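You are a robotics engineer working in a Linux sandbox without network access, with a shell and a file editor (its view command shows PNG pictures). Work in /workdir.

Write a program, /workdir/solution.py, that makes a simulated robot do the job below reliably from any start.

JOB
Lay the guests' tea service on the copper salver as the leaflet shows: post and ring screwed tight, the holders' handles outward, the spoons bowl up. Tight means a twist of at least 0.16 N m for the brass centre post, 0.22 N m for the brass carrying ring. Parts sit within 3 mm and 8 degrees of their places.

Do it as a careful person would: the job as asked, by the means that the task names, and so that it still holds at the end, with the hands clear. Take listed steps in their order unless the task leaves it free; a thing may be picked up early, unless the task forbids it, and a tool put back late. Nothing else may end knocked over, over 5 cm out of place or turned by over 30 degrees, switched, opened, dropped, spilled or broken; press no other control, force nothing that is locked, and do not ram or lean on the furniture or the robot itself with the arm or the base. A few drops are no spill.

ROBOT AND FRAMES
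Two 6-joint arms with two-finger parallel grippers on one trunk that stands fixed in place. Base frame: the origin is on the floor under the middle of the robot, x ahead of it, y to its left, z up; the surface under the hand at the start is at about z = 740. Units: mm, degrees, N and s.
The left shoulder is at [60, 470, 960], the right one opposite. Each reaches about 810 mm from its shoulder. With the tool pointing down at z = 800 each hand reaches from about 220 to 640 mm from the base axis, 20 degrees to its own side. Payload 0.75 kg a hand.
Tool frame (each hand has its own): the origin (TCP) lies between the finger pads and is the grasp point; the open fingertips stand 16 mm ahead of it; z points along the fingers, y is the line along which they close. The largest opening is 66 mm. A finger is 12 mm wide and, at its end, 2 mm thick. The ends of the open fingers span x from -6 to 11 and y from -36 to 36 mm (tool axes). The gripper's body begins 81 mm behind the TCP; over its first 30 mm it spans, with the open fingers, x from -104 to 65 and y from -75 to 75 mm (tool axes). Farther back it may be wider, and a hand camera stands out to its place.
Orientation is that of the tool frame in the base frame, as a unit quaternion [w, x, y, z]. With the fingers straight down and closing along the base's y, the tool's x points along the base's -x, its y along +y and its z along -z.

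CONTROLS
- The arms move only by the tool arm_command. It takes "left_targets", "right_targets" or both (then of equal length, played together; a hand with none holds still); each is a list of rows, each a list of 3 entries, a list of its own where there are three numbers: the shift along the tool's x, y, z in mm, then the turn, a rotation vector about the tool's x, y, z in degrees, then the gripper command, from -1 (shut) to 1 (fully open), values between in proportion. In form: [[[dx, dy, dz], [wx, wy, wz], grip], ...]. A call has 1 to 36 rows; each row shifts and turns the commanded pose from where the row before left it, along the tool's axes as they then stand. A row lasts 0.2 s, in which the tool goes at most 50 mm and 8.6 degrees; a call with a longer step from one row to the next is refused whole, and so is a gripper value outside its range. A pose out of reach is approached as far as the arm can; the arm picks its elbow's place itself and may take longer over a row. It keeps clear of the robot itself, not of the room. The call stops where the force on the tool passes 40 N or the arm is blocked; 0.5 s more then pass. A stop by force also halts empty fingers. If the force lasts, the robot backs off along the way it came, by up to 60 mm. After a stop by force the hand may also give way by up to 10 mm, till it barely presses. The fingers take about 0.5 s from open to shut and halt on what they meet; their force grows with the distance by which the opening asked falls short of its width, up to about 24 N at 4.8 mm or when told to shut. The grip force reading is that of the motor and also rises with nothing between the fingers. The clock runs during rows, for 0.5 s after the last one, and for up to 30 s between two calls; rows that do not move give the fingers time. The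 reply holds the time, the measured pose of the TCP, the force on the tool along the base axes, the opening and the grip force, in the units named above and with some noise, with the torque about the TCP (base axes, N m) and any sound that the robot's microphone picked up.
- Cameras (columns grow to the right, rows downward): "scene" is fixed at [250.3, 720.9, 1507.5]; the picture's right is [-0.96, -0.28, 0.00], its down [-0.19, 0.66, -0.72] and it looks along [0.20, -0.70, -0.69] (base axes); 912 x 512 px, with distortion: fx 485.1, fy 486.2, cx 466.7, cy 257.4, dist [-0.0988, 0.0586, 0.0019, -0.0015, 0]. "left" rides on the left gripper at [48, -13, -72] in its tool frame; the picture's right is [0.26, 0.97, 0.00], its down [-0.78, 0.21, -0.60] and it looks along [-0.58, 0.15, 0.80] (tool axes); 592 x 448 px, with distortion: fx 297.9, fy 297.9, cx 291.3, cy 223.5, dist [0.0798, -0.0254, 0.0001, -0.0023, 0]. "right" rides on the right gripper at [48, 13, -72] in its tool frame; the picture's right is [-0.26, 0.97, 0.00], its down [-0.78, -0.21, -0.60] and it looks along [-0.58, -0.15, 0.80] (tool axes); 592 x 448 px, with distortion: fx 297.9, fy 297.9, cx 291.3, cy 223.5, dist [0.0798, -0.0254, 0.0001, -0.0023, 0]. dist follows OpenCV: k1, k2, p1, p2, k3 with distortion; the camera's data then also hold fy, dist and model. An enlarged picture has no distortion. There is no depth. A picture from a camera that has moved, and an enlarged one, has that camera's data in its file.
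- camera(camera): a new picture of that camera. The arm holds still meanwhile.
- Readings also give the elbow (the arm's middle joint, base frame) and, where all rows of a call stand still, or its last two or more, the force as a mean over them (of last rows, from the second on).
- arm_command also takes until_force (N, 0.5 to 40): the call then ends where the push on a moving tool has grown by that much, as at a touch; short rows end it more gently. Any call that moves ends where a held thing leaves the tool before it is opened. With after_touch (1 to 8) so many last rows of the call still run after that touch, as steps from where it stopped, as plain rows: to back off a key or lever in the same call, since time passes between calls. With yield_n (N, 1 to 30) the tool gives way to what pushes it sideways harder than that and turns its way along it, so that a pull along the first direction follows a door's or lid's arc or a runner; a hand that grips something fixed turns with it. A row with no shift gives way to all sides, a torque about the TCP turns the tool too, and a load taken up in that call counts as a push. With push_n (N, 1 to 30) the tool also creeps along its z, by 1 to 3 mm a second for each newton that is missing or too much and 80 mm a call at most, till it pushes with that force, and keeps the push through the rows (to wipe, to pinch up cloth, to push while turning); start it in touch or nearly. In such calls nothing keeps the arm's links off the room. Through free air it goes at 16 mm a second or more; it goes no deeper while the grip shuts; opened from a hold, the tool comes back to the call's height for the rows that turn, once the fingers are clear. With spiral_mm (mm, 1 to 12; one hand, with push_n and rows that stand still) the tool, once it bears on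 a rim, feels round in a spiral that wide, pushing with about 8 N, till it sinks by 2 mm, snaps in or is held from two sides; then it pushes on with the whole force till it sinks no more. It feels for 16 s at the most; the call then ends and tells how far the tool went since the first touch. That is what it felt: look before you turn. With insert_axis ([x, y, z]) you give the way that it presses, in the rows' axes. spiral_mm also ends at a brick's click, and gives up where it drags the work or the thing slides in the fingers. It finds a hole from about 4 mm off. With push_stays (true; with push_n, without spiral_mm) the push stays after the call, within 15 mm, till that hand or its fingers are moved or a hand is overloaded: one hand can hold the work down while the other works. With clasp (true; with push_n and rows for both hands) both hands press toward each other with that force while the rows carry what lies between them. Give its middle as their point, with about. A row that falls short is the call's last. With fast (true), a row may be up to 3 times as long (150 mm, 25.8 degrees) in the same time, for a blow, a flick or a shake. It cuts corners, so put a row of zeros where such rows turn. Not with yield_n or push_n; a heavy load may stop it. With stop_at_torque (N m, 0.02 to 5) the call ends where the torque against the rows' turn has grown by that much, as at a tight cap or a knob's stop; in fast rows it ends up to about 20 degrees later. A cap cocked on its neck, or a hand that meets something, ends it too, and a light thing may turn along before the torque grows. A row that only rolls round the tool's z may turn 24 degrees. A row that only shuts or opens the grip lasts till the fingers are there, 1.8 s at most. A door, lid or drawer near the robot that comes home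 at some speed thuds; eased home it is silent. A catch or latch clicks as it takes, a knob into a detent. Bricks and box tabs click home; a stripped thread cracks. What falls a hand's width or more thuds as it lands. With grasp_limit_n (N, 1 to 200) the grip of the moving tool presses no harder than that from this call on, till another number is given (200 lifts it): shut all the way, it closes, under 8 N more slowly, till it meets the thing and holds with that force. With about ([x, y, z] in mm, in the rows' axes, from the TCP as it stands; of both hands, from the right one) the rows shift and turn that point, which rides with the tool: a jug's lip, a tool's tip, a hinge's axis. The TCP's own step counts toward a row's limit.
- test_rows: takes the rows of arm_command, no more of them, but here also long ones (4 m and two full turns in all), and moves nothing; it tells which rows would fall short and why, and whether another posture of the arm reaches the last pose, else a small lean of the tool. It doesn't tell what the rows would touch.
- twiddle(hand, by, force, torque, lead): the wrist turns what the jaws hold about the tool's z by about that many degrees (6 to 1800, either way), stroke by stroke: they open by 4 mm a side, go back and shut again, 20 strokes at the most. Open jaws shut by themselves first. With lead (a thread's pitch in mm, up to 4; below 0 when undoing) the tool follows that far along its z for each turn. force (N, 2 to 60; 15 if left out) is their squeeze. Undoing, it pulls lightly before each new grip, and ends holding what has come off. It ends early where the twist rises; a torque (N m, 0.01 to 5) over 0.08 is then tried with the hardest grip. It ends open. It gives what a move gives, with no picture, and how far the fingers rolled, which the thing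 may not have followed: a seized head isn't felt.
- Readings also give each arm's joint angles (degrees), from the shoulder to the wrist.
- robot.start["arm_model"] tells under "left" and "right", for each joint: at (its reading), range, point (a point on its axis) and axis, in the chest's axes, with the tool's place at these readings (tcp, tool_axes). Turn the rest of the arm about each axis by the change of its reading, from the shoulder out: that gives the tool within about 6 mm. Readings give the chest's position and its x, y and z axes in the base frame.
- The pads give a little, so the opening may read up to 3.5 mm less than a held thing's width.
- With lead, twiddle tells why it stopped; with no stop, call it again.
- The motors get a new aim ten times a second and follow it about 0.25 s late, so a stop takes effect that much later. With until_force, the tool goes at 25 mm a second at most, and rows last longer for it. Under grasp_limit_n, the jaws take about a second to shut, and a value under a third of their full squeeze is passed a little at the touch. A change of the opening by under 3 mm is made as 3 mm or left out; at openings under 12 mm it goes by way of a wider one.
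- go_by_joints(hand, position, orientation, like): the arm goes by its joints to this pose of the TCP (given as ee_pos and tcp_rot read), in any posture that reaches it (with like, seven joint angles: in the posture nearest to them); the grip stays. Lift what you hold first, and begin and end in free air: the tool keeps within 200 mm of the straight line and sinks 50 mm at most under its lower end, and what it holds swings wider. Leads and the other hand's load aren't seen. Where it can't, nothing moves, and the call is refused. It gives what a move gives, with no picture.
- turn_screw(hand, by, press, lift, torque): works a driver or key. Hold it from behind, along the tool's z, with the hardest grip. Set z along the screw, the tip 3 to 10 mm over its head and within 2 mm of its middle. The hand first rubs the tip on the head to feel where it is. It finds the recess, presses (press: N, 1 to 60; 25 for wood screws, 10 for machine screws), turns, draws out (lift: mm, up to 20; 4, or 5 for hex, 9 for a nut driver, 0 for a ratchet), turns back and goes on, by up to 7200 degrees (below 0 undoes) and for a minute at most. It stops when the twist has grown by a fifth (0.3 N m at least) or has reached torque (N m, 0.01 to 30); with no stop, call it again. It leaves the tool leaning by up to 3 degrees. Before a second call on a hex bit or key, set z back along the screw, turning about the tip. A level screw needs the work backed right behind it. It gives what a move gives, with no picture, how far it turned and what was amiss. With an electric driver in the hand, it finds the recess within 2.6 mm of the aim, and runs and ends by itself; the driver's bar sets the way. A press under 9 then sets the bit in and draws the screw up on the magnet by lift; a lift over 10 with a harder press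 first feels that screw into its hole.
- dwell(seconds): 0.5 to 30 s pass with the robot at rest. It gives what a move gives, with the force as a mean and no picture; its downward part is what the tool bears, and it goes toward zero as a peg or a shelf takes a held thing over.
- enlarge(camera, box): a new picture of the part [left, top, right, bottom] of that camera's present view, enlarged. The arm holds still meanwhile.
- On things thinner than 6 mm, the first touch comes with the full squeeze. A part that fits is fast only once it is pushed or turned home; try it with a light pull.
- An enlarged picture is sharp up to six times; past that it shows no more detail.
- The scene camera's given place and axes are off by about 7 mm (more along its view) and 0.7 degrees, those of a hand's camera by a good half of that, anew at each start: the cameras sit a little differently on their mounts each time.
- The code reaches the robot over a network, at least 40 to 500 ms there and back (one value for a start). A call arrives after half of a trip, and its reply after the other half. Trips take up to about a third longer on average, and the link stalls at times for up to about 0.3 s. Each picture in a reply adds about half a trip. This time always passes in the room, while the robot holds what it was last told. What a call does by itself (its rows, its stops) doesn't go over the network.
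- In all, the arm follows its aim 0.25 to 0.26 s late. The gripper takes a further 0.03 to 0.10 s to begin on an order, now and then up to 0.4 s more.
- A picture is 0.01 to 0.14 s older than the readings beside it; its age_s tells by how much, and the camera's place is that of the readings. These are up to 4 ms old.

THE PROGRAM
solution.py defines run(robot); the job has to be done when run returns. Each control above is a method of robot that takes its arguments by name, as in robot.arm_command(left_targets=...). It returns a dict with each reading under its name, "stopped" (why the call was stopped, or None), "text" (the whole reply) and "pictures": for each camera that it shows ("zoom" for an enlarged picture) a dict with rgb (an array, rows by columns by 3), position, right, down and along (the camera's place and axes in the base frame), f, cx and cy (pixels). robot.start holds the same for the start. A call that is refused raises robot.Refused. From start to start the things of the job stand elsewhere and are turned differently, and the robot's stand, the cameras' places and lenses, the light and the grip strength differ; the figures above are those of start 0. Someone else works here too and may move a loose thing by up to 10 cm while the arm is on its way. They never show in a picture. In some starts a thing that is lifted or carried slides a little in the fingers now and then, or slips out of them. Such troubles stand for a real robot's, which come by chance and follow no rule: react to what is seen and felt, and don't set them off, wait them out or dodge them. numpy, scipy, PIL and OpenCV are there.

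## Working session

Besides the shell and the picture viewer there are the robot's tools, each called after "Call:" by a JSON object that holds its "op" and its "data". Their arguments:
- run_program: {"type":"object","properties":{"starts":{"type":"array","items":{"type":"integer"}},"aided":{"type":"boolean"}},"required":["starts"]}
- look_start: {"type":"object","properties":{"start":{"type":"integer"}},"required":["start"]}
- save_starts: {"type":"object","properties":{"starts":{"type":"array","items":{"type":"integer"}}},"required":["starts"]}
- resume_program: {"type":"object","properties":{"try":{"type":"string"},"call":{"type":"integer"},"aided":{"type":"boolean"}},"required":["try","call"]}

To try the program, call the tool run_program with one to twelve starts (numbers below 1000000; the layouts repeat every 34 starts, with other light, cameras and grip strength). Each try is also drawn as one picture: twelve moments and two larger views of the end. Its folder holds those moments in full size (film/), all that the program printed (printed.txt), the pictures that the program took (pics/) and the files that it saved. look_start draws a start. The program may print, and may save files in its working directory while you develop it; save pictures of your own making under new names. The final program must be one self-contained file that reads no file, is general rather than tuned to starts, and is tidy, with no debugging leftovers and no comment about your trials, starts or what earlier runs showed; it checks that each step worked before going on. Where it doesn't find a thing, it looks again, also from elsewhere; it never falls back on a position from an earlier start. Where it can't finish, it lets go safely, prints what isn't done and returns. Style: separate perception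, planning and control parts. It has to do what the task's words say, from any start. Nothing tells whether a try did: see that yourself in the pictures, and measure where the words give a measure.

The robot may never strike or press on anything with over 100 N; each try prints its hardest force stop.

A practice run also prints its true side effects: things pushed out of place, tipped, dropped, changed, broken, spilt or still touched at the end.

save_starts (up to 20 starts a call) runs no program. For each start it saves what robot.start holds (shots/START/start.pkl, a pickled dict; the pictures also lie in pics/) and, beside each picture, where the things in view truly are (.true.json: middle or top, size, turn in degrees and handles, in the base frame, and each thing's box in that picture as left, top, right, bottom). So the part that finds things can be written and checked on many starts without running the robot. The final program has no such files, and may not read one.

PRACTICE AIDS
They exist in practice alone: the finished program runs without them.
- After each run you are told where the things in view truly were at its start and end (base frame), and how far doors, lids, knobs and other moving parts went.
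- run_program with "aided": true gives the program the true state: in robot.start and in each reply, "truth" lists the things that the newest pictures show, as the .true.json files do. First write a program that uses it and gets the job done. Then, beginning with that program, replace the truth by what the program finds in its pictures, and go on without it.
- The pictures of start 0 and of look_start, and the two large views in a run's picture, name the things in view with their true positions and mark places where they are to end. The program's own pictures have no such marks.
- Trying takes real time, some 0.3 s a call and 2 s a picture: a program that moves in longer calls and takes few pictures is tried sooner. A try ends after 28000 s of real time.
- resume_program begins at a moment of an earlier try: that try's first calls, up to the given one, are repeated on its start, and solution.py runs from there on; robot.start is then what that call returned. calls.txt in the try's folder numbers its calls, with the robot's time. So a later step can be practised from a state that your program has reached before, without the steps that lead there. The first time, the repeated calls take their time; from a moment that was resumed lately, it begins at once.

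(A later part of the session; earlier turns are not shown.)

```bash
cd /workdir; grep -v ' f ' runs/021_start2/out.txt | tail -40; wc -l src/*.py
```

```text
[149 702s 11c]    twist 20 0.07 roll 123 [385.31 118.92 912.44] F [4.8, -6.3, 2.2] 37.0
[150 703s 11c]    twist 20 0.03 roll 143 [385.71 118.66 911.35] F [-0.1, 0.1, 8.0] 36.7
[151 705s 11c]    twist 20 0.08 roll 162 [385.85 118.8  911.23] F [-0.9, 0.6, 8.7] 36.7
[153 706s 11c]    grip 56.2 gap 56.7 0.0
[155 709s 11c]  locate left True mat [384.82 119.13   0.12   1.46   0.17  -0.86] trim [ 0.05  0.46 -0.12 -0.07 -0.03 -0.04] tool [386. 119. 911.]
[156 710s 11c]    slide 22.0 err [ 0.33 -0.35  0.08] [-0.31 -0.18  0.01] F [1.8, -2.7, 0.1]
[157 711s 11c]    settle 1 err [ 0.28 -0.23  0.07]
[158 713s 11c]    grip 0 gap 37.5 32.9
[159 714s 11c]    twist 20 -0.01 roll 2 [386.27 118.16 912.36] F [-0.7, 0.9, 4.5] 36.2
[160 716s 11c]   ! arm_command stopped in row 3 (left hand): the held thing left the tool; the commanded pose is now the measured one ['stopped in row 3 (left hand): the held thing left the tool; the commanded pose is now the measured one']
Traceback (most recent call last):
  File "solution.py", line 1964, in run
    try: main(TAP)
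         ~~~~^^^^^
  File "solution.py", line 1990, in main
    rest(job)
    ~~~~^^^^^
  File "solution.py", line 1980, in rest
    job.transfer(plan,name)
    ~~~~~~~~~~~~^^^^^^^^^^^
  File "solution.py", line 1875, in transfer
    self.screw(grasp)
    ~~~~~~~~~~^^^^^^^
  File "solution.py", line 1832, in screw
    torque, turned = arm.twist(axis, step, 4.0 if nearly else 2.5), turned + step
                     ~~~~~~~~~^^^^^^^^^^^^^^^^^^^^^^^^^^^^^^^^^^^^
  File "solution.py", line 1917, in g
    r = f(*a, **k)
  File "solution.py", line 1594, in twist
    self.follow(self.way_along(tools, stiffness=2 * DEG), BRISK, pressing=True)
    ~~~~~~~~~~~^^^^^^^^^^^^^^^^^^^^^^^^^^^^^^^^^^^^^^^^^^^^^^^^^^^^^^^^^^^^^^^^
  File "solution.py", line 1917, in g
    r = f(*a, **k)
  File "solution.py", line 1542, in follow
    self.send(aims if pressing else aims + [aims[-1], self.aim_for(reached)])
    ~~~~~~~~~^^^^^^^^^^^^^^^^^^^^^^^^^^^^^^^^^^^^^^^^^^^^^^^^^^^^^^^^^^^^^^^^
  File "solution.py", line 1516, in send
    raise Setback(f"the {self.hand} arm was stopped: {self.stopped}")
<run_path>.Setback: the left arm was stopped: stopped in row 3 (left hand): the held thing left the tool; the commanded pose is now the measured one
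[160 716s 11c] end
   186 src/a_geometry.py
   306 src/b_models.py
   484 src/c_perception.py
   453 src/d_planning.py
   179 src/e_control.py
   271 src/f_job.py
  1879 total
```

```bash
cd /workdir; cat src/a_geometry.py src/b_models.py
```

```text
"""Lays the tea service on the copper salver, in the order of the leaflet.

The parts of the program: geometry, the models of the things, perception (edge fitting in the hand cameras, which
also calibrates the arms), planning (grasps, set-downs and paths), control (the soft arms) and the job itself.
Lengths are in mm and angles in radians; a pose is a 4 x 4 matrix in the robot's base frame.
"""
import functools
import itertools

import cv2
import numpy as np
from scipy.spatial import ConvexHull, cKDTree
from scipy.spatial.transform import Rotation

# ======================================================================================================================
# Geometry
# ======================================================================================================================

DEG = np.pi / 180
X, Y, Z = 0, 1, 2
UP = np.array([0.0, 0.0, 1.0])


def turn(axis, angle):
    """Pose(s) turned about one of the coordinate axes."""
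    angle = np.asarray(angle, float)
    i, j = (axis + 1) % 3, (axis + 2) % 3
    pose = np.zeros(angle.shape + (4, 4))
    pose[..., axis, axis] = pose[..., 3, 3] = 1
    pose[..., i, i] = pose[..., j, j] = np.cos(angle)
    pose[..., j, i] = np.sin(angle)
    pose[..., i, j] = -np.sin(angle)
    return pose


def shift(x=0.0, y=0.0, z=0.0):
    """Pose(s) shifted along the coordinate axes."""
    offset = np.stack(np.broadcast_arrays(x, y, z), -1)
    pose = np.tile(np.eye(4), offset.shape[:-1] + (1, 1))
    pose[..., :3, 3] = offset
    return pose


def to_pose(step):
    """Pose(s) from a shift and a rotation vector, six numbers each."""
    step = np.asarray(step, float)
    pose = shift(step[..., 0], step[..., 1], step[..., 2])
    pose[..., :3, :3] = Rotation.from_rotvec(step[..., 3:].reshape(-1, 3)).as_matrix().reshape(step.shape[:-1] + (3, 3))
    return pose


def to_step(pose):
    """The inverse of to_pose."""
    spin = Rotation.from_matrix(pose[..., :3, :3].reshape(-1, 3, 3)).as_rotvec().reshape(pose.shape[:-2] + (3,))
    return np.concatenate([pose[..., :3, 3], spin], -1)


def inverse(pose):
    back = np.zeros_like(pose)
    back[..., :3, :3] = np.swapaxes(pose[..., :3, :3], -1, -2)
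    back[..., :3, 3:] = -back[..., :3, :3] @ pose[..., :3, 3:]
    back[..., 3, 3] = 1
    return back


def carry(pose, points):
    """One point, or rows of points, moved by the pose(s)."""
    points = np.asarray(points)
    if points.ndim == 1:
        return pose[..., :3, :3] @ points + pose[..., :3, 3]
    return points @ np.swapaxes(pose[..., :3, :3], -1, -2) + pose[..., None, :3, 3]


def turned_about(point, spin):
    """The motion(s) that turn by a rotation vector about a point."""
    motion = to_pose(np.concatenate([np.zeros_like(spin), spin], -1))
    motion[..., :3, 3] = point - (motion[..., :3, :3] @ np.asarray(point, float)[..., None])[..., 0]
    return motion


def norm(vectors):
    return np.sqrt(np.sum(np.square(vectors), -1))


def unit(vectors):
    return vectors / (norm(vectors)[..., None] + 1e-12)


def wrap(angle, period=2 * np.pi):
    return (angle + period / 2) % period - period / 2


def tilt_of(pose):
    return np.arccos(np.clip(pose[..., 2, 2], -1, 1))


def yaw_of(pose):
    return np.arctan2(pose[..., 1, 0], pose[..., 0, 0])


def grid(*ranges):
    """All combinations of the values, as one flat array for each range."""
    return [axis.ravel() for axis in np.meshgrid(*ranges, indexing="ij")]


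def circle(count):
    return np.arange(count) * 2 * np.pi / count


def sparse(points, spacing):
    """One of the points from each cell of a grid."""
    return points[np.unique(np.round(points / spacing), axis=0, return_index=True)[1]]


# The arm: waist, shoulder, elbow, forearm roll, wrist pitch, wrist roll.
SIDE = {"left": 1, "right": -1}
SHOULDER = {hand: np.array([60.0, 470.0 * side, 960.0]) for hand, side in SIDE.items()}
ELBOW_OFFSET, UPPER_ARM, FOREARM, HAND_LENGTH = 59.55, 300.0, 300.0, 199.7
UPPER_SPAN, UPPER_CRANK = np.hypot(ELBOW_OFFSET, UPPER_ARM), np.arctan2(ELBOW_OFFSET, UPPER_ARM)
FULL_OPENING, FINGERTIP = 66.0, 16.0
CAMERA_MOUNT = {
    "left": shift(48.3, -12.8, -72.05) @ turn(Z, -104.86 * DEG) @ turn(X, 36.61 * DEG) @ turn(Z, np.pi),
    "right": shift(48.3, 12.8, -72.67) @ turn(Z, -75.14 * DEG) @ turn(X, 36.61 * DEG) @ turn(Z, np.pi),
}


def joint_frames(hand, q):
    """The frames of the six joints and that of the tool."""
    waist = shift(*SHOULDER[hand]) @ turn(Z, q[..., 0])
    shoulder = waist @ turn(Y, q[..., 1])
    elbow = shoulder @ shift(ELBOW_OFFSET, 0, UPPER_ARM) @ turn(Y, q[..., 2])
    forearm = elbow @ shift(z=FOREARM) @ turn(Z, q[..., 3])
    wrist = forearm @ turn(Y, q[..., 4])
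    roll = wrist @ turn(Z, q[..., 5])
    return waist, shoulder, elbow, forearm, wrist, roll, roll @ shift(z=HAND_LENGTH)


def tool_pose(hand, q):
    return joint_frames(hand, q)[-1]


def joint_axes(frames):
    """A point on each joint's axis, and the direction of that axis."""
    points = np.stack([frame[..., :3, 3] for frame in frames[:6]], -2)
    return points, np.stack([frame[..., :3, axis] for frame, axis in zip(frames, (Z, Y, Y, Z, Y, Z))], -2)


def jacobian(hand, q, point):
    """How a point that rides with the tool shifts, and how the tool turns, for each joint's motion."""
    points, axes = joint_axes(joint_frames(hand, q))
    return np.vstack([np.cross(axes, point - points).T, axes.T])


def weight_torques(hand, q):
    """The torque (N m) that the arm's own weight puts on each joint."""
    frames = joint_frames(hand, q)
    points, axes = joint_axes(frames)
    loads = ((0.8, points[..., 1:3, :].mean(-2), 2), (0.8, points[..., 2:4, :].mean(-2), 3),
             (0.9, carry(frames[-1], [-12.0, 0.0, -110.0]), 6))
    torques = np.zeros(q.shape)
    for mass, centre, joints in loads:
        levers = np.cross(centre[..., None, :] - points, -9.81e-3 * mass * UP)
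        torques[..., :joints] += np.sum(levers * axes, -1)[..., :joints]
    return torques


def wrist_of(pose):
    return pose[..., :3, 3] - HAND_LENGTH * pose[..., :3, 2]


def joints_for(hand, pose):
    """The joint angles for the tool pose(s), elbow up; NaN where the arm is too short."""
    reach = wrist_of(pose) - SHOULDER[hand]
    cosine = (np.sum(reach ** 2, -1) - UPPER_SPAN ** 2 - FOREARM ** 2) / (2 * UPPER_SPAN * FOREARM)
    bend = np.arccos(np.where(np.abs(cosine) < 1, cosine, np.nan))
    waist = np.arctan2(reach[..., 1], reach[..., 0])
    shoulder = (np.arctan2(norm(reach[..., :2]), reach[..., 2]) - UPPER_CRANK
                - np.arctan2(FOREARM * np.sin(bend), UPPER_SPAN + FOREARM * cosine))
    return with_wrist(waist, shoulder, bend + UPPER_CRANK, pose)


def with_wrist(waist, shoulder, elbow, pose):
    """All six joint angles, the last three chosen to give the tool the pose's orientation."""
    rest = turn(Y, -shoulder - elbow) @ turn(Z, -waist) @ pose
    return np.stack(np.broadcast_arrays(waist, shoulder, elbow, np.arctan2(rest[..., 1, 2], rest[..., 0, 2]),
                                        tilt_of(rest), np.arctan2(rest[..., 2, 1], -rest[..., 2, 0])), -1)


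# ======================================================================================================================
# Models of the things and of the gripper
# ======================================================================================================================

TABLE_Z, MAT_Z = 740.0, 752.0
MAT_EXTENT = np.array([[-149.0, -359.0], [168.4, 357.4]])      # in the mat's frame, whose origin is under the salver
LEAFLET_FOOT, LEAFLET_SPAN = 198.0, (-260.0, 345.0)            # the strip behind the mat in which the leaflet leans
SALVER_RADIUS, SALVER_FLOOR = 126.0, 4.0
EDGE_SPACING = 1.5


class Piece:
    """A turned piece: its profile (radius, height) runs from below, round the outside, to the top."""

    def __init__(self, profile, place=np.eye(4), solid=True, clarity=1.0, crease=25 * DEG):
        self.profile, self.place = np.array(profile, float), place
        self.solid, self.clarity, self.crease = solid, clarity, crease
        self.steps = np.diff(self.profile, axis=0)
        self.normals = unit(np.column_stack([self.steps[:, 1], -self.steps[:, 0]]))

    def rims(self):
        """Samples of its circular edges: point, tangent, the normals of both faces, whether sharp, clarity."""
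        linear, rows = self.place[:3, :3], []
        for (radius, height), below, above in zip(self.profile[1:-1], self.normals[:-1], self.normals[1:]):
            angle = circle(max(10, int(2 * np.pi * radius * norm(linear[:, 0]) / EDGE_SPACING)))
            out = np.column_stack([np.cos(angle), np.sin(angle), 0 * angle])
            faces = [(out * across + UP * along) @ np.linalg.inv(linear) for across, along in (below, above)]
            sharp = np.full(len(angle), below @ above < np.cos(self.crease))
            rows.append(np.column_stack([carry(self.place, out * radius + UP * height), np.cross(UP, out) @ linear.T,
                                         *faces, sharp, np.full(len(angle), self.clarity)]))
        return rows

    def flanks(self):
        """Samples along its sides, whose outline depends on the view: radius, height, direction, side, clarity."""
        rows = []
        for start, step in zip(self.profile, self.steps):
            count = int(round(norm(step) / EDGE_SPACING)) if abs(step[1]) > 0.01 else 0
            rows += [(*(start + step * (i + 0.5) / count), *step, side, self.clarity)
                     for i in range(count) for side in (-1, 1)]
        return np.array(rows).reshape(-1, 6)

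    def skin(self, spacing):
        points = []
        for start, step in zip(self.profile, self.steps):
            for radius, height in np.linspace(start, start + step, int(norm(step) / spacing) + 1, endpoint=False):
                angle = circle(int(2 * np.pi * radius / spacing) + 2)
                points.append(np.column_stack([radius * np.cos(angle), radius * np.sin(angle), height + 0 * angle]))
        return carry(self.place, np.vstack(points + [[[0, 0, self.profile[-1, 1]]]]))


def rod(start, end, radius):
    """A round bar in the x-z plane."""
    dx, dz = np.subtract(end, start)
    return Piece([(radius, 0), (radius, np.hypot(dx, dz))], shift(start[0], 0, start[1]) @ turn(Y, np.arctan2(dx, dz)))


def line(start, end, faces=(UP, UP), sharp=True, spacing=EDGE_SPACING):
    """Samples of a straight edge, in the form of Piece.rims."""
    start, end = np.array(start, float), np.array(end, float)
    points = np.linspace(start, end, max(2, int(norm(end - start) / spacing)))
    return np.column_stack([points, np.tile([*unit(end - start), *faces[0], *faces[1], sharp, 1], (len(points), 1))])


class Shape:
    """The edges that a rigid thing shows to a camera, and what it hides from it."""

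    def __init__(self, pieces=(), lines=()):
        self.pieces = list(pieces)
        self.rims = np.vstack([rows for piece in self.pieces for rows in piece.rims()] + list(lines))
        self.places = np.array([piece.place for piece in self.pieces]).reshape(-1, 4, 4)
        self.backs = np.linalg.inv(self.places)
        flanks = [np.insert(piece.flanks(), 0, i, 1) for i, piece in enumerate(self.pieces)]
        self.flanks = np.vstack(flanks + [np.zeros((0, 7))])
        self.cones = np.array([(i, *(start - 0.15 * normal), *step) for i, piece in enumerate(self.pieces) if piece.solid
                               for start, step, normal in zip(piece.profile, piece.steps, piece.normals)]).reshape(-1, 5)
        self.centre = (self.rims[:, :3].min(0) + self.rims[:, :3].max(0)) / 2
        self.radius = norm(self.rims[:, :3] - self.centre).max() + 1

    def edges(self, eye, spacing):
        """The edge samples that are seen from the eye, about `spacing` apart: points, tangents, clarity."""
        rims, flanks = (rows[(np.arange(len(rows)) * 0.618034) % 1 < EDGE_SPACING / spacing]
                        for rows in (self.rims, self.flanks))
        first, second = (np.sum(rims[:, i:i + 3] * (eye - rims[:, :3]), 1) > 0 for i in (6, 9))
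        rims = rims[(first != second) | (first & (rims[:, 12] > 0))]
        index = flanks[:, 0].astype(int)
        radius, height, widening, rise, side, clarity = flanks[:, 1:].T
        local = carry(self.backs, eye)[index]
        cosine = (radius + widening / rise * (local[:, 2] - height)) / (norm(local[:, :2]) + 1e-9)
        angle = np.arctan2(local[:, 1], local[:, 0]) + side * np.arccos(np.clip(cosine, -1, 1))
        points, tangents = (np.einsum("nij,nj->ni", self.places[index, :3, :3],
                                      np.column_stack([r * np.cos(angle), r * np.sin(angle), z]))
                            for r, z in ((radius, height), (widening, rise)))
        outline = np.column_stack([points + self.places[index, :3, 3], tangents, clarity])[np.abs(cosine) < 1]
        samples = np.vstack([rims[:, [0, 1, 2, 3, 4, 5, 13]], outline])
        return samples[~self.hides(samples[:, :3], eye)]

    def hides(self, points, eye):
        """Whether the thing stands between the eye and each of the points."""
        rays = points - eye
        nearest = np.clip(rays @ (self.centre - eye) / np.sum(rays ** 2, 1), 0, 1)
        hidden = norm(eye + nearest[:, None] * rays - self.centre) < self.radius
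        if not hidden.any():
            return hidden
        index = self.cones[:, 0].astype(int)
        radius, height, widening, rise = self.cones[:, 1:].T
        rise = np.where(np.abs(rise) < 1e-3, 1e-3, rise)
        ex, ey, ez = carry(self.backs, eye)[index].T
        dx, dy, dz = (rays[hidden] @ self.backs[index, axis, :3].T for axis in (X, Y, Z))
        at_eye, growth = radius + widening / rise * (ez - height), widening / rise * dz
        a, b = dx * dx + dy * dy - growth ** 2 + 1e-12, dx * ex + dy * ey - at_eye * growth
        square = b * b - a * (ex * ex + ey * ey - at_eye ** 2)
        root, end, hit = np.sqrt(np.maximum(square, 0)), 1 - 0.8 / norm(rays[hidden])[:, None], False
        for along in ((-b - root) / a, (-b + root) / a):
            level = (ez + along * dz - height) / rise
            hit = hit | ((square > 0) & (level >= 0) & (level <= 1) & (along > 0) & (along < end)).any(1)
        hidden[hidden] = hit
        return hidden


class Blocks:
    """A body made of convex blocks, each given by its corners."""

    def __init__(self, blocks):
        self.corners = np.vstack(blocks).astype(float)
        hulls = [ConvexHull(block) for block in blocks]
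        self.faces = [np.unique(hull.equations.round(4), axis=0).astype(np.float32) for hull in hulls]
        self.triangles = np.vstack([hull.points[hull.simplices] for hull in hulls])

    def contains(self, points, margin=0.0):
        return np.any([(points @ faces[:, :3].T + faces[:, 3]).max(1) < margin for faces in self.faces], 0)

    def hides(self, points, eye, margin):
        hidden = np.zeros(len(points), bool)
        for faces in self.faces:
            rate = (points - eye) @ faces[:, :3].T
            crossing = (margin - faces[:, :3] @ eye - faces[:, 3]) / np.where(rate == 0, 1e-9, rate)
            enters, leaves = np.where(rate < 0, crossing, 0).max(1), np.where(rate >= 0, crossing, 1).min(1)
            hidden |= np.maximum(enters, 0) < np.minimum(leaves, 1)
        return hidden

    def skin(self, spacing):
        """Points on its surface, the corners among them."""
        points = []
        for triangle in self.triangles:
            count = int(norm(triangle - np.roll(triangle, 1, 0)).max() / spacing * 2) + 2
            a, b = grid(np.arange(count + 1), np.arange(count + 1))
            points.append(np.column_stack([a, b, count - a - b])[a + b <= count] @ triangle / count)
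        points = np.vstack(points)
        return np.vstack([self.corners, sparse(points[~self.contains(points, -0.5)], spacing)])


def box(xs, ys, zs):
    return np.column_stack(grid(xs, ys, zs))


# The finger on the +y side, with y counted from half the opening. Sections: z, least and most x, least and most y.
FINGER_SECTIONS = np.array([(16, -1.6, 8.5, 0.3, 2.3), (-20, -14.2, 16, 3.9, 17.3), (-37, -21, 20, 5.4, 24),
                            (-45, -28, 28, 6, 26), (-55, -29, 29, 7, 26), (-60, -21, 21, 7, 26), (-75, -20, 20, 7, 26)])
FINGER = Blocks([np.vstack([box(row[1:3], row[3:], row[:1]) for row in FINGER_SECTIONS[a:b]])
                 for a, b in ((0, 3), (2, 6), (5, 7))])
FINGER_OUTLINE = [(16, 17.33, -20), (8.46, 2.28, 16), (8.46, 0.57, 16), (-1.54, 0.57, 16), (-20.9, 5.82, -40)]
GRIPPER_BODY = {hand: Blocks([
    box((-18, 18), (-75, 75), (-98, -74)), box((-30, 30), (-75, 75), (-101, -95)), box((-38, 15), (-22, 22), (-135, -88)),
    box((18, 45), (-9 * side, -18 * side), (-89, -81)),
    np.array([(x, y * side, z) for x, z in ((54, -69), (65, -81), (52, -93), (41, -80)) for y in (-4, -24)]),
    np.array([(x, y, z) for x, z in ((-101, -95), (-111, -117), (-76, -139), (-38, -139), (-38, -116)) for y in (-23, 23)]),
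    np.vstack([box((-42, 42), (-20, 20), (-225, -133)), box((-20, 20), (-42, 42), (-225, -133))])])
    for hand, side in SIDE.items()}
FINGER_SKIN, BODY_SKIN = FINGER.skin(5.5), {hand: body.skin(12) for hand, body in GRIPPER_BODY.items()}
FOREARM_SKIN = Piece([(28, -200), (28, 0)]).skin(25)


def on_finger(points, opening):
    """Points of the tool frame, in the frame of the finger on their side."""
    folded = points.copy()
    folded[..., 1] = np.abs(folded[..., 1]) - opening / 2
    return folded


def fingers_hide(points, eye, opening, margin):
    return np.any([FINGER.hides(points * flip - [0, opening / 2, 0], eye * flip - [0, opening / 2, 0], margin)
                   for flip in np.array([[1, 1, 1], [1, -1, 1]])], 0)


def fingers_shape(opening):
    outlines = [np.add(FINGER_OUTLINE, [0, opening / 2, 0]) * [1, side, 1] for side in (1, -1)]
    return Shape(lines=[line(a, b, (-UP, -UP)) for outline in outlines for a, b in zip(outline, outline[1:])])


class Site:
    """A place to pinch a thing: the point between the pads, the width, and the ways that the fingers may close.

    `headings` are the directions of the closing line about the thing's axis. `depth` tells how far the fingertips pass
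    the point, and `aside` where it lies along the tool's x. `hold` is the cost of an insecure grip, and `swivel` that of
    each radian the tool leans. The grip may come out wider by `slack`, as on a curved wall, and the open fingers have
    `spare` more room than the width.
    """

    def __init__(self, point, width, headings=(0.0,), depth=11.0, hold=0.0, swivel=0.5, aside=3.0, slack=0.0, spare=16.0):
        self.point, self.width, self.headings, self.depth = np.array(point, float), width, headings, depth
        self.hold, self.swivel, self.aside, self.slack = hold, swivel, aside, slack
        self.opening = min(width + spare, FULL_OPENING)


class Kind:
    """A kind of part. `rests` are its leans when it lies loose, and `period` the turn that maps it onto itself."""

    def __init__(self, name, count, pieces, sites, rests, period=0.0, lines=(), bulk=None):
        self.name, self.count, self.sites, self.rests, self.period = name, count, sites, rests, period
        self.shape = Shape(pieces, lines)
        self.skin, self.fine_skin = (np.vstack([piece.skin(step) for piece in bulk or pieces]) for step in (4.5, 1.8))
        hull = ConvexHull(self.skin)
        self.hull, self.faces = self.skin[hull.vertices], hull.equations[::4]
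        self.height = self.skin[:, 2].max()
        self.templates = {}


def make_mat():
    (x0, y0), (x1, y1) = MAT_EXTENT
    corners, lines = np.array([(x0, y0, 0), (x1, y0, 0), (x1, y1, 0), (x0, y1, 0), (x0, y0, 0)]), []
    for a, b in zip(corners, corners[1:]):
        out, down = unit(np.cross(b - a, UP)), (TABLE_Z - MAT_Z) * UP
        lines += [line(a, b, (UP, out), False), line(a + down, b + down, (-UP, out), False)]
    return Shape([Piece([(0, 0), (11, 0), (11, 32), (4.6, 32), (4.6, 2)], place) for place in STANDS], lines)


def make_salver():
    pieces = [Piece([(0, 0), (119, 0), (126, 14), (122.8, 14), (118, 4), (0, 4)]),
              Piece([(17, 4), (16, 4), (14, 12), (3.9, 12), (3.9, 21), (3, 22), (0, 22)])]
    pieces += [Piece([(25, 0), (24, 0), (24, 7), (21.8, 7), (21, 0)], seat) for seat in SEATS]
    return Shape(pieces + [Piece([(8.4, 0), (7.4, 0), (7.4, 40), (6.1, 40), (5.2, 20)], tube) for tube in TUBES])


def make_holder():
    body = [(0, 0), (20, 0), (20, 9.2), (28, 9.2), (28, 42)]
    bends = [(28, 16.8), (43.8, 18.4), (48.3, 22.7), (48.3, 35.8), (43.8, 40.2), (28, 39.1)]
    handle = [rod(a, b, 2.4) for a, b in zip(bends, bends[1:])]
    walls = [Site([26.7 * np.cos(a), 26.7 * np.sin(a), 37], 2.6, [a, a + np.pi], 6, 1.5, 1.0, slack=3.0, spare=13)
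             for a in np.outer([1, -1], [90, 120, 135, 145, 150, 155, 160]).ravel() * DEG]
    return Kind("holder", 4, [Piece(body + [(26.4, 42), (25.5, 40.7), (25.5, 13), (0, 13)])] + handle,
                [Site((0, 0, 31), 56, circle(24)), Site((0, 0, 36), 56, circle(24), 6, 0.4)] + walls, (0, 90, 180), 2 * np.pi,
                bulk=[Piece(body + [(25.4, 42)])] + handle)


def make_glass():
    body = [(0, 0), (17.6, 0), (22.4, 6), (24.5, 17), (20.8, 45.5), (21.2, 55.5), (24.7, 71.6), (28.6, 86)]
    band = Piece([(27.1, 81.6), (27.5, 81.5), (28.6, 86), (28.2, 86.1), (27.1, 81.6), (27.5, 81.5)], crease=np.pi)
    return Kind("glass", 4, [Piece(body, solid=False, clarity=0.35, crease=np.pi), band],
                [Site((0, 0, 82), 57, depth=12, swivel=1.5), Site((0, 0, 50), 41.5, depth=9, hold=0.7, swivel=0.2)],
                (0, 86, 180), bulk=[Piece(body + [(27, 86)])])


def make_lid():
    profile = [(0, 0), (24, 0), (24, 5.8), (29, 5.8), (29, 7.3), (22.3, 14.2), (13, 18.7), (3.5, 21), (6.5, 25), (6.5, 33),
               (2.5, 37), (0, 37)]
    return Kind("lid", 4, [Piece(profile, crease=33 * DEG)], [Site((0, 0, 29), 13, depth=6),
                                             Site((0, 0, 6.6), 58, depth=4, hold=1.5)], (0, 131))


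def make_post():
    profile = [(0, 0), (13.3, 0), (13.1, 11.6), (7.7, 11.6), (5.7, 19), (5.7, 66), (13.8, 66), (13.8, 80), (3.8, 80),
               (3.8, 123), (3, 124), (0, 124)]
    return Kind("post", 1, [Piece(profile)], [Site((0, 0, 73), 27.6, aside=0)], (0, 90))


def make_ring():
    angle = np.arange(14) * np.pi / 6
    hoop = Piece(np.column_stack([16.8 + 3.3 * np.cos(angle), 3.3 * np.sin(angle)]), shift(z=33) @ turn(X, np.pi / 2),
                 crease=np.pi)
    sites = [Site((0, 0, 33), 40.2, (0, np.pi), depth, hold, aside=aside)
             for depth, hold, aside in ((12, 0, 0), (20, 0.4, 0), (3, 1, 1), (3, 1, 6))]
    return Kind("ring", 1, [Piece([(4, 2), (5.2, 0), (11, 0), (9, 12), (5, 16), (0, 16)]), hoop], sites, (0, 99), np.pi)


def make_dish():
    outside, tube = [(0, 0), (26, 0), (34, 7), (38, 22)], [(9, 1.2), (9, 34), (4.2, 34), (4.2, 1)]
    return Kind("dish", 1, [Piece(outside + [(36.7, 22), (33, 7.8), (25.7, 1.2)] + tube, crease=38 * DEG)],
                [Site((0, 0, 27), 18, depth=8)], (0, 158))


def make_spoon():
    angle = np.linspace(-np.pi / 2, np.pi / 2, 11)
    bowl = Piece(np.column_stack([9.4 * np.cos(angle), 89.6 + 15.4 * np.sin(angle)]), np.diag([1, 0.25, 1, 1]), crease=np.pi)
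    stem = [(4, 0), (4.5, 28), (2.2, 76)]
    lines = [line((sx * r0, sy * 1.1, z0), (sx * r1, sy * 1.1, z1), ((sx, 0, 0), (0, sy, 0)), False)
             for (r0, z0), (r1, z1) in zip(stem, stem[1:]) for sx in (1, -1) for sy in (1, -1)]
    flat = (np.pi / 2, -np.pi / 2)
    sites = [Site((0, 0, 90), 4.8, flat, 10, spare=27), Site((0, 0, 92), 4.8, flat, 5, 1.0, spare=27),
             Site((0, 0, 90), 19, (0, np.pi), 1, 6.0)]
    return Kind("spoon", 4, [bowl], sites, (0, 90), np.pi,
                lines, [bowl, Piece(stem, np.diag([1, 0.3, 1, 1]))])


STANDS = shift(144.6, -135.0 - 42.0 * np.arange(4))
SEATS = turn(Z, circle(4)) @ shift(80, 0, SALVER_FLOOR)
TUBES = turn(Z, circle(4) + np.pi / 4) @ shift(94, 0, SALVER_FLOOR) @ turn(Z, np.pi / 2)
MAT, SALVER = make_mat(), make_salver()
MAT_SKIN, SALVER_SKIN = (np.vstack([piece.skin(4.5) for piece in shape.pieces]) for shape in (MAT, SALVER))
SALVER_SKIN = SALVER_SKIN[SALVER_SKIN[:, 2] > SALVER_FLOOR + 1]
SPOON_SPIN = 0.0        # the leaflet turns the hollow of each bowl along a radius of the salver
POST, DISH, RING, HOLDER = make_post(), make_dish(), make_ring(), make_holder()
GLASS, LID, SPOON = make_glass(), make_lid(), make_spoon()
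KINDS = (POST, DISH, RING, HOLDER, GLASS, LID, SPOON)
HANDLE_EDGES = np.array([(x, y, 40, 1, 0, 0, 1) for x in np.arange(30, 48) for y in (-2.4, 2.4)])
```

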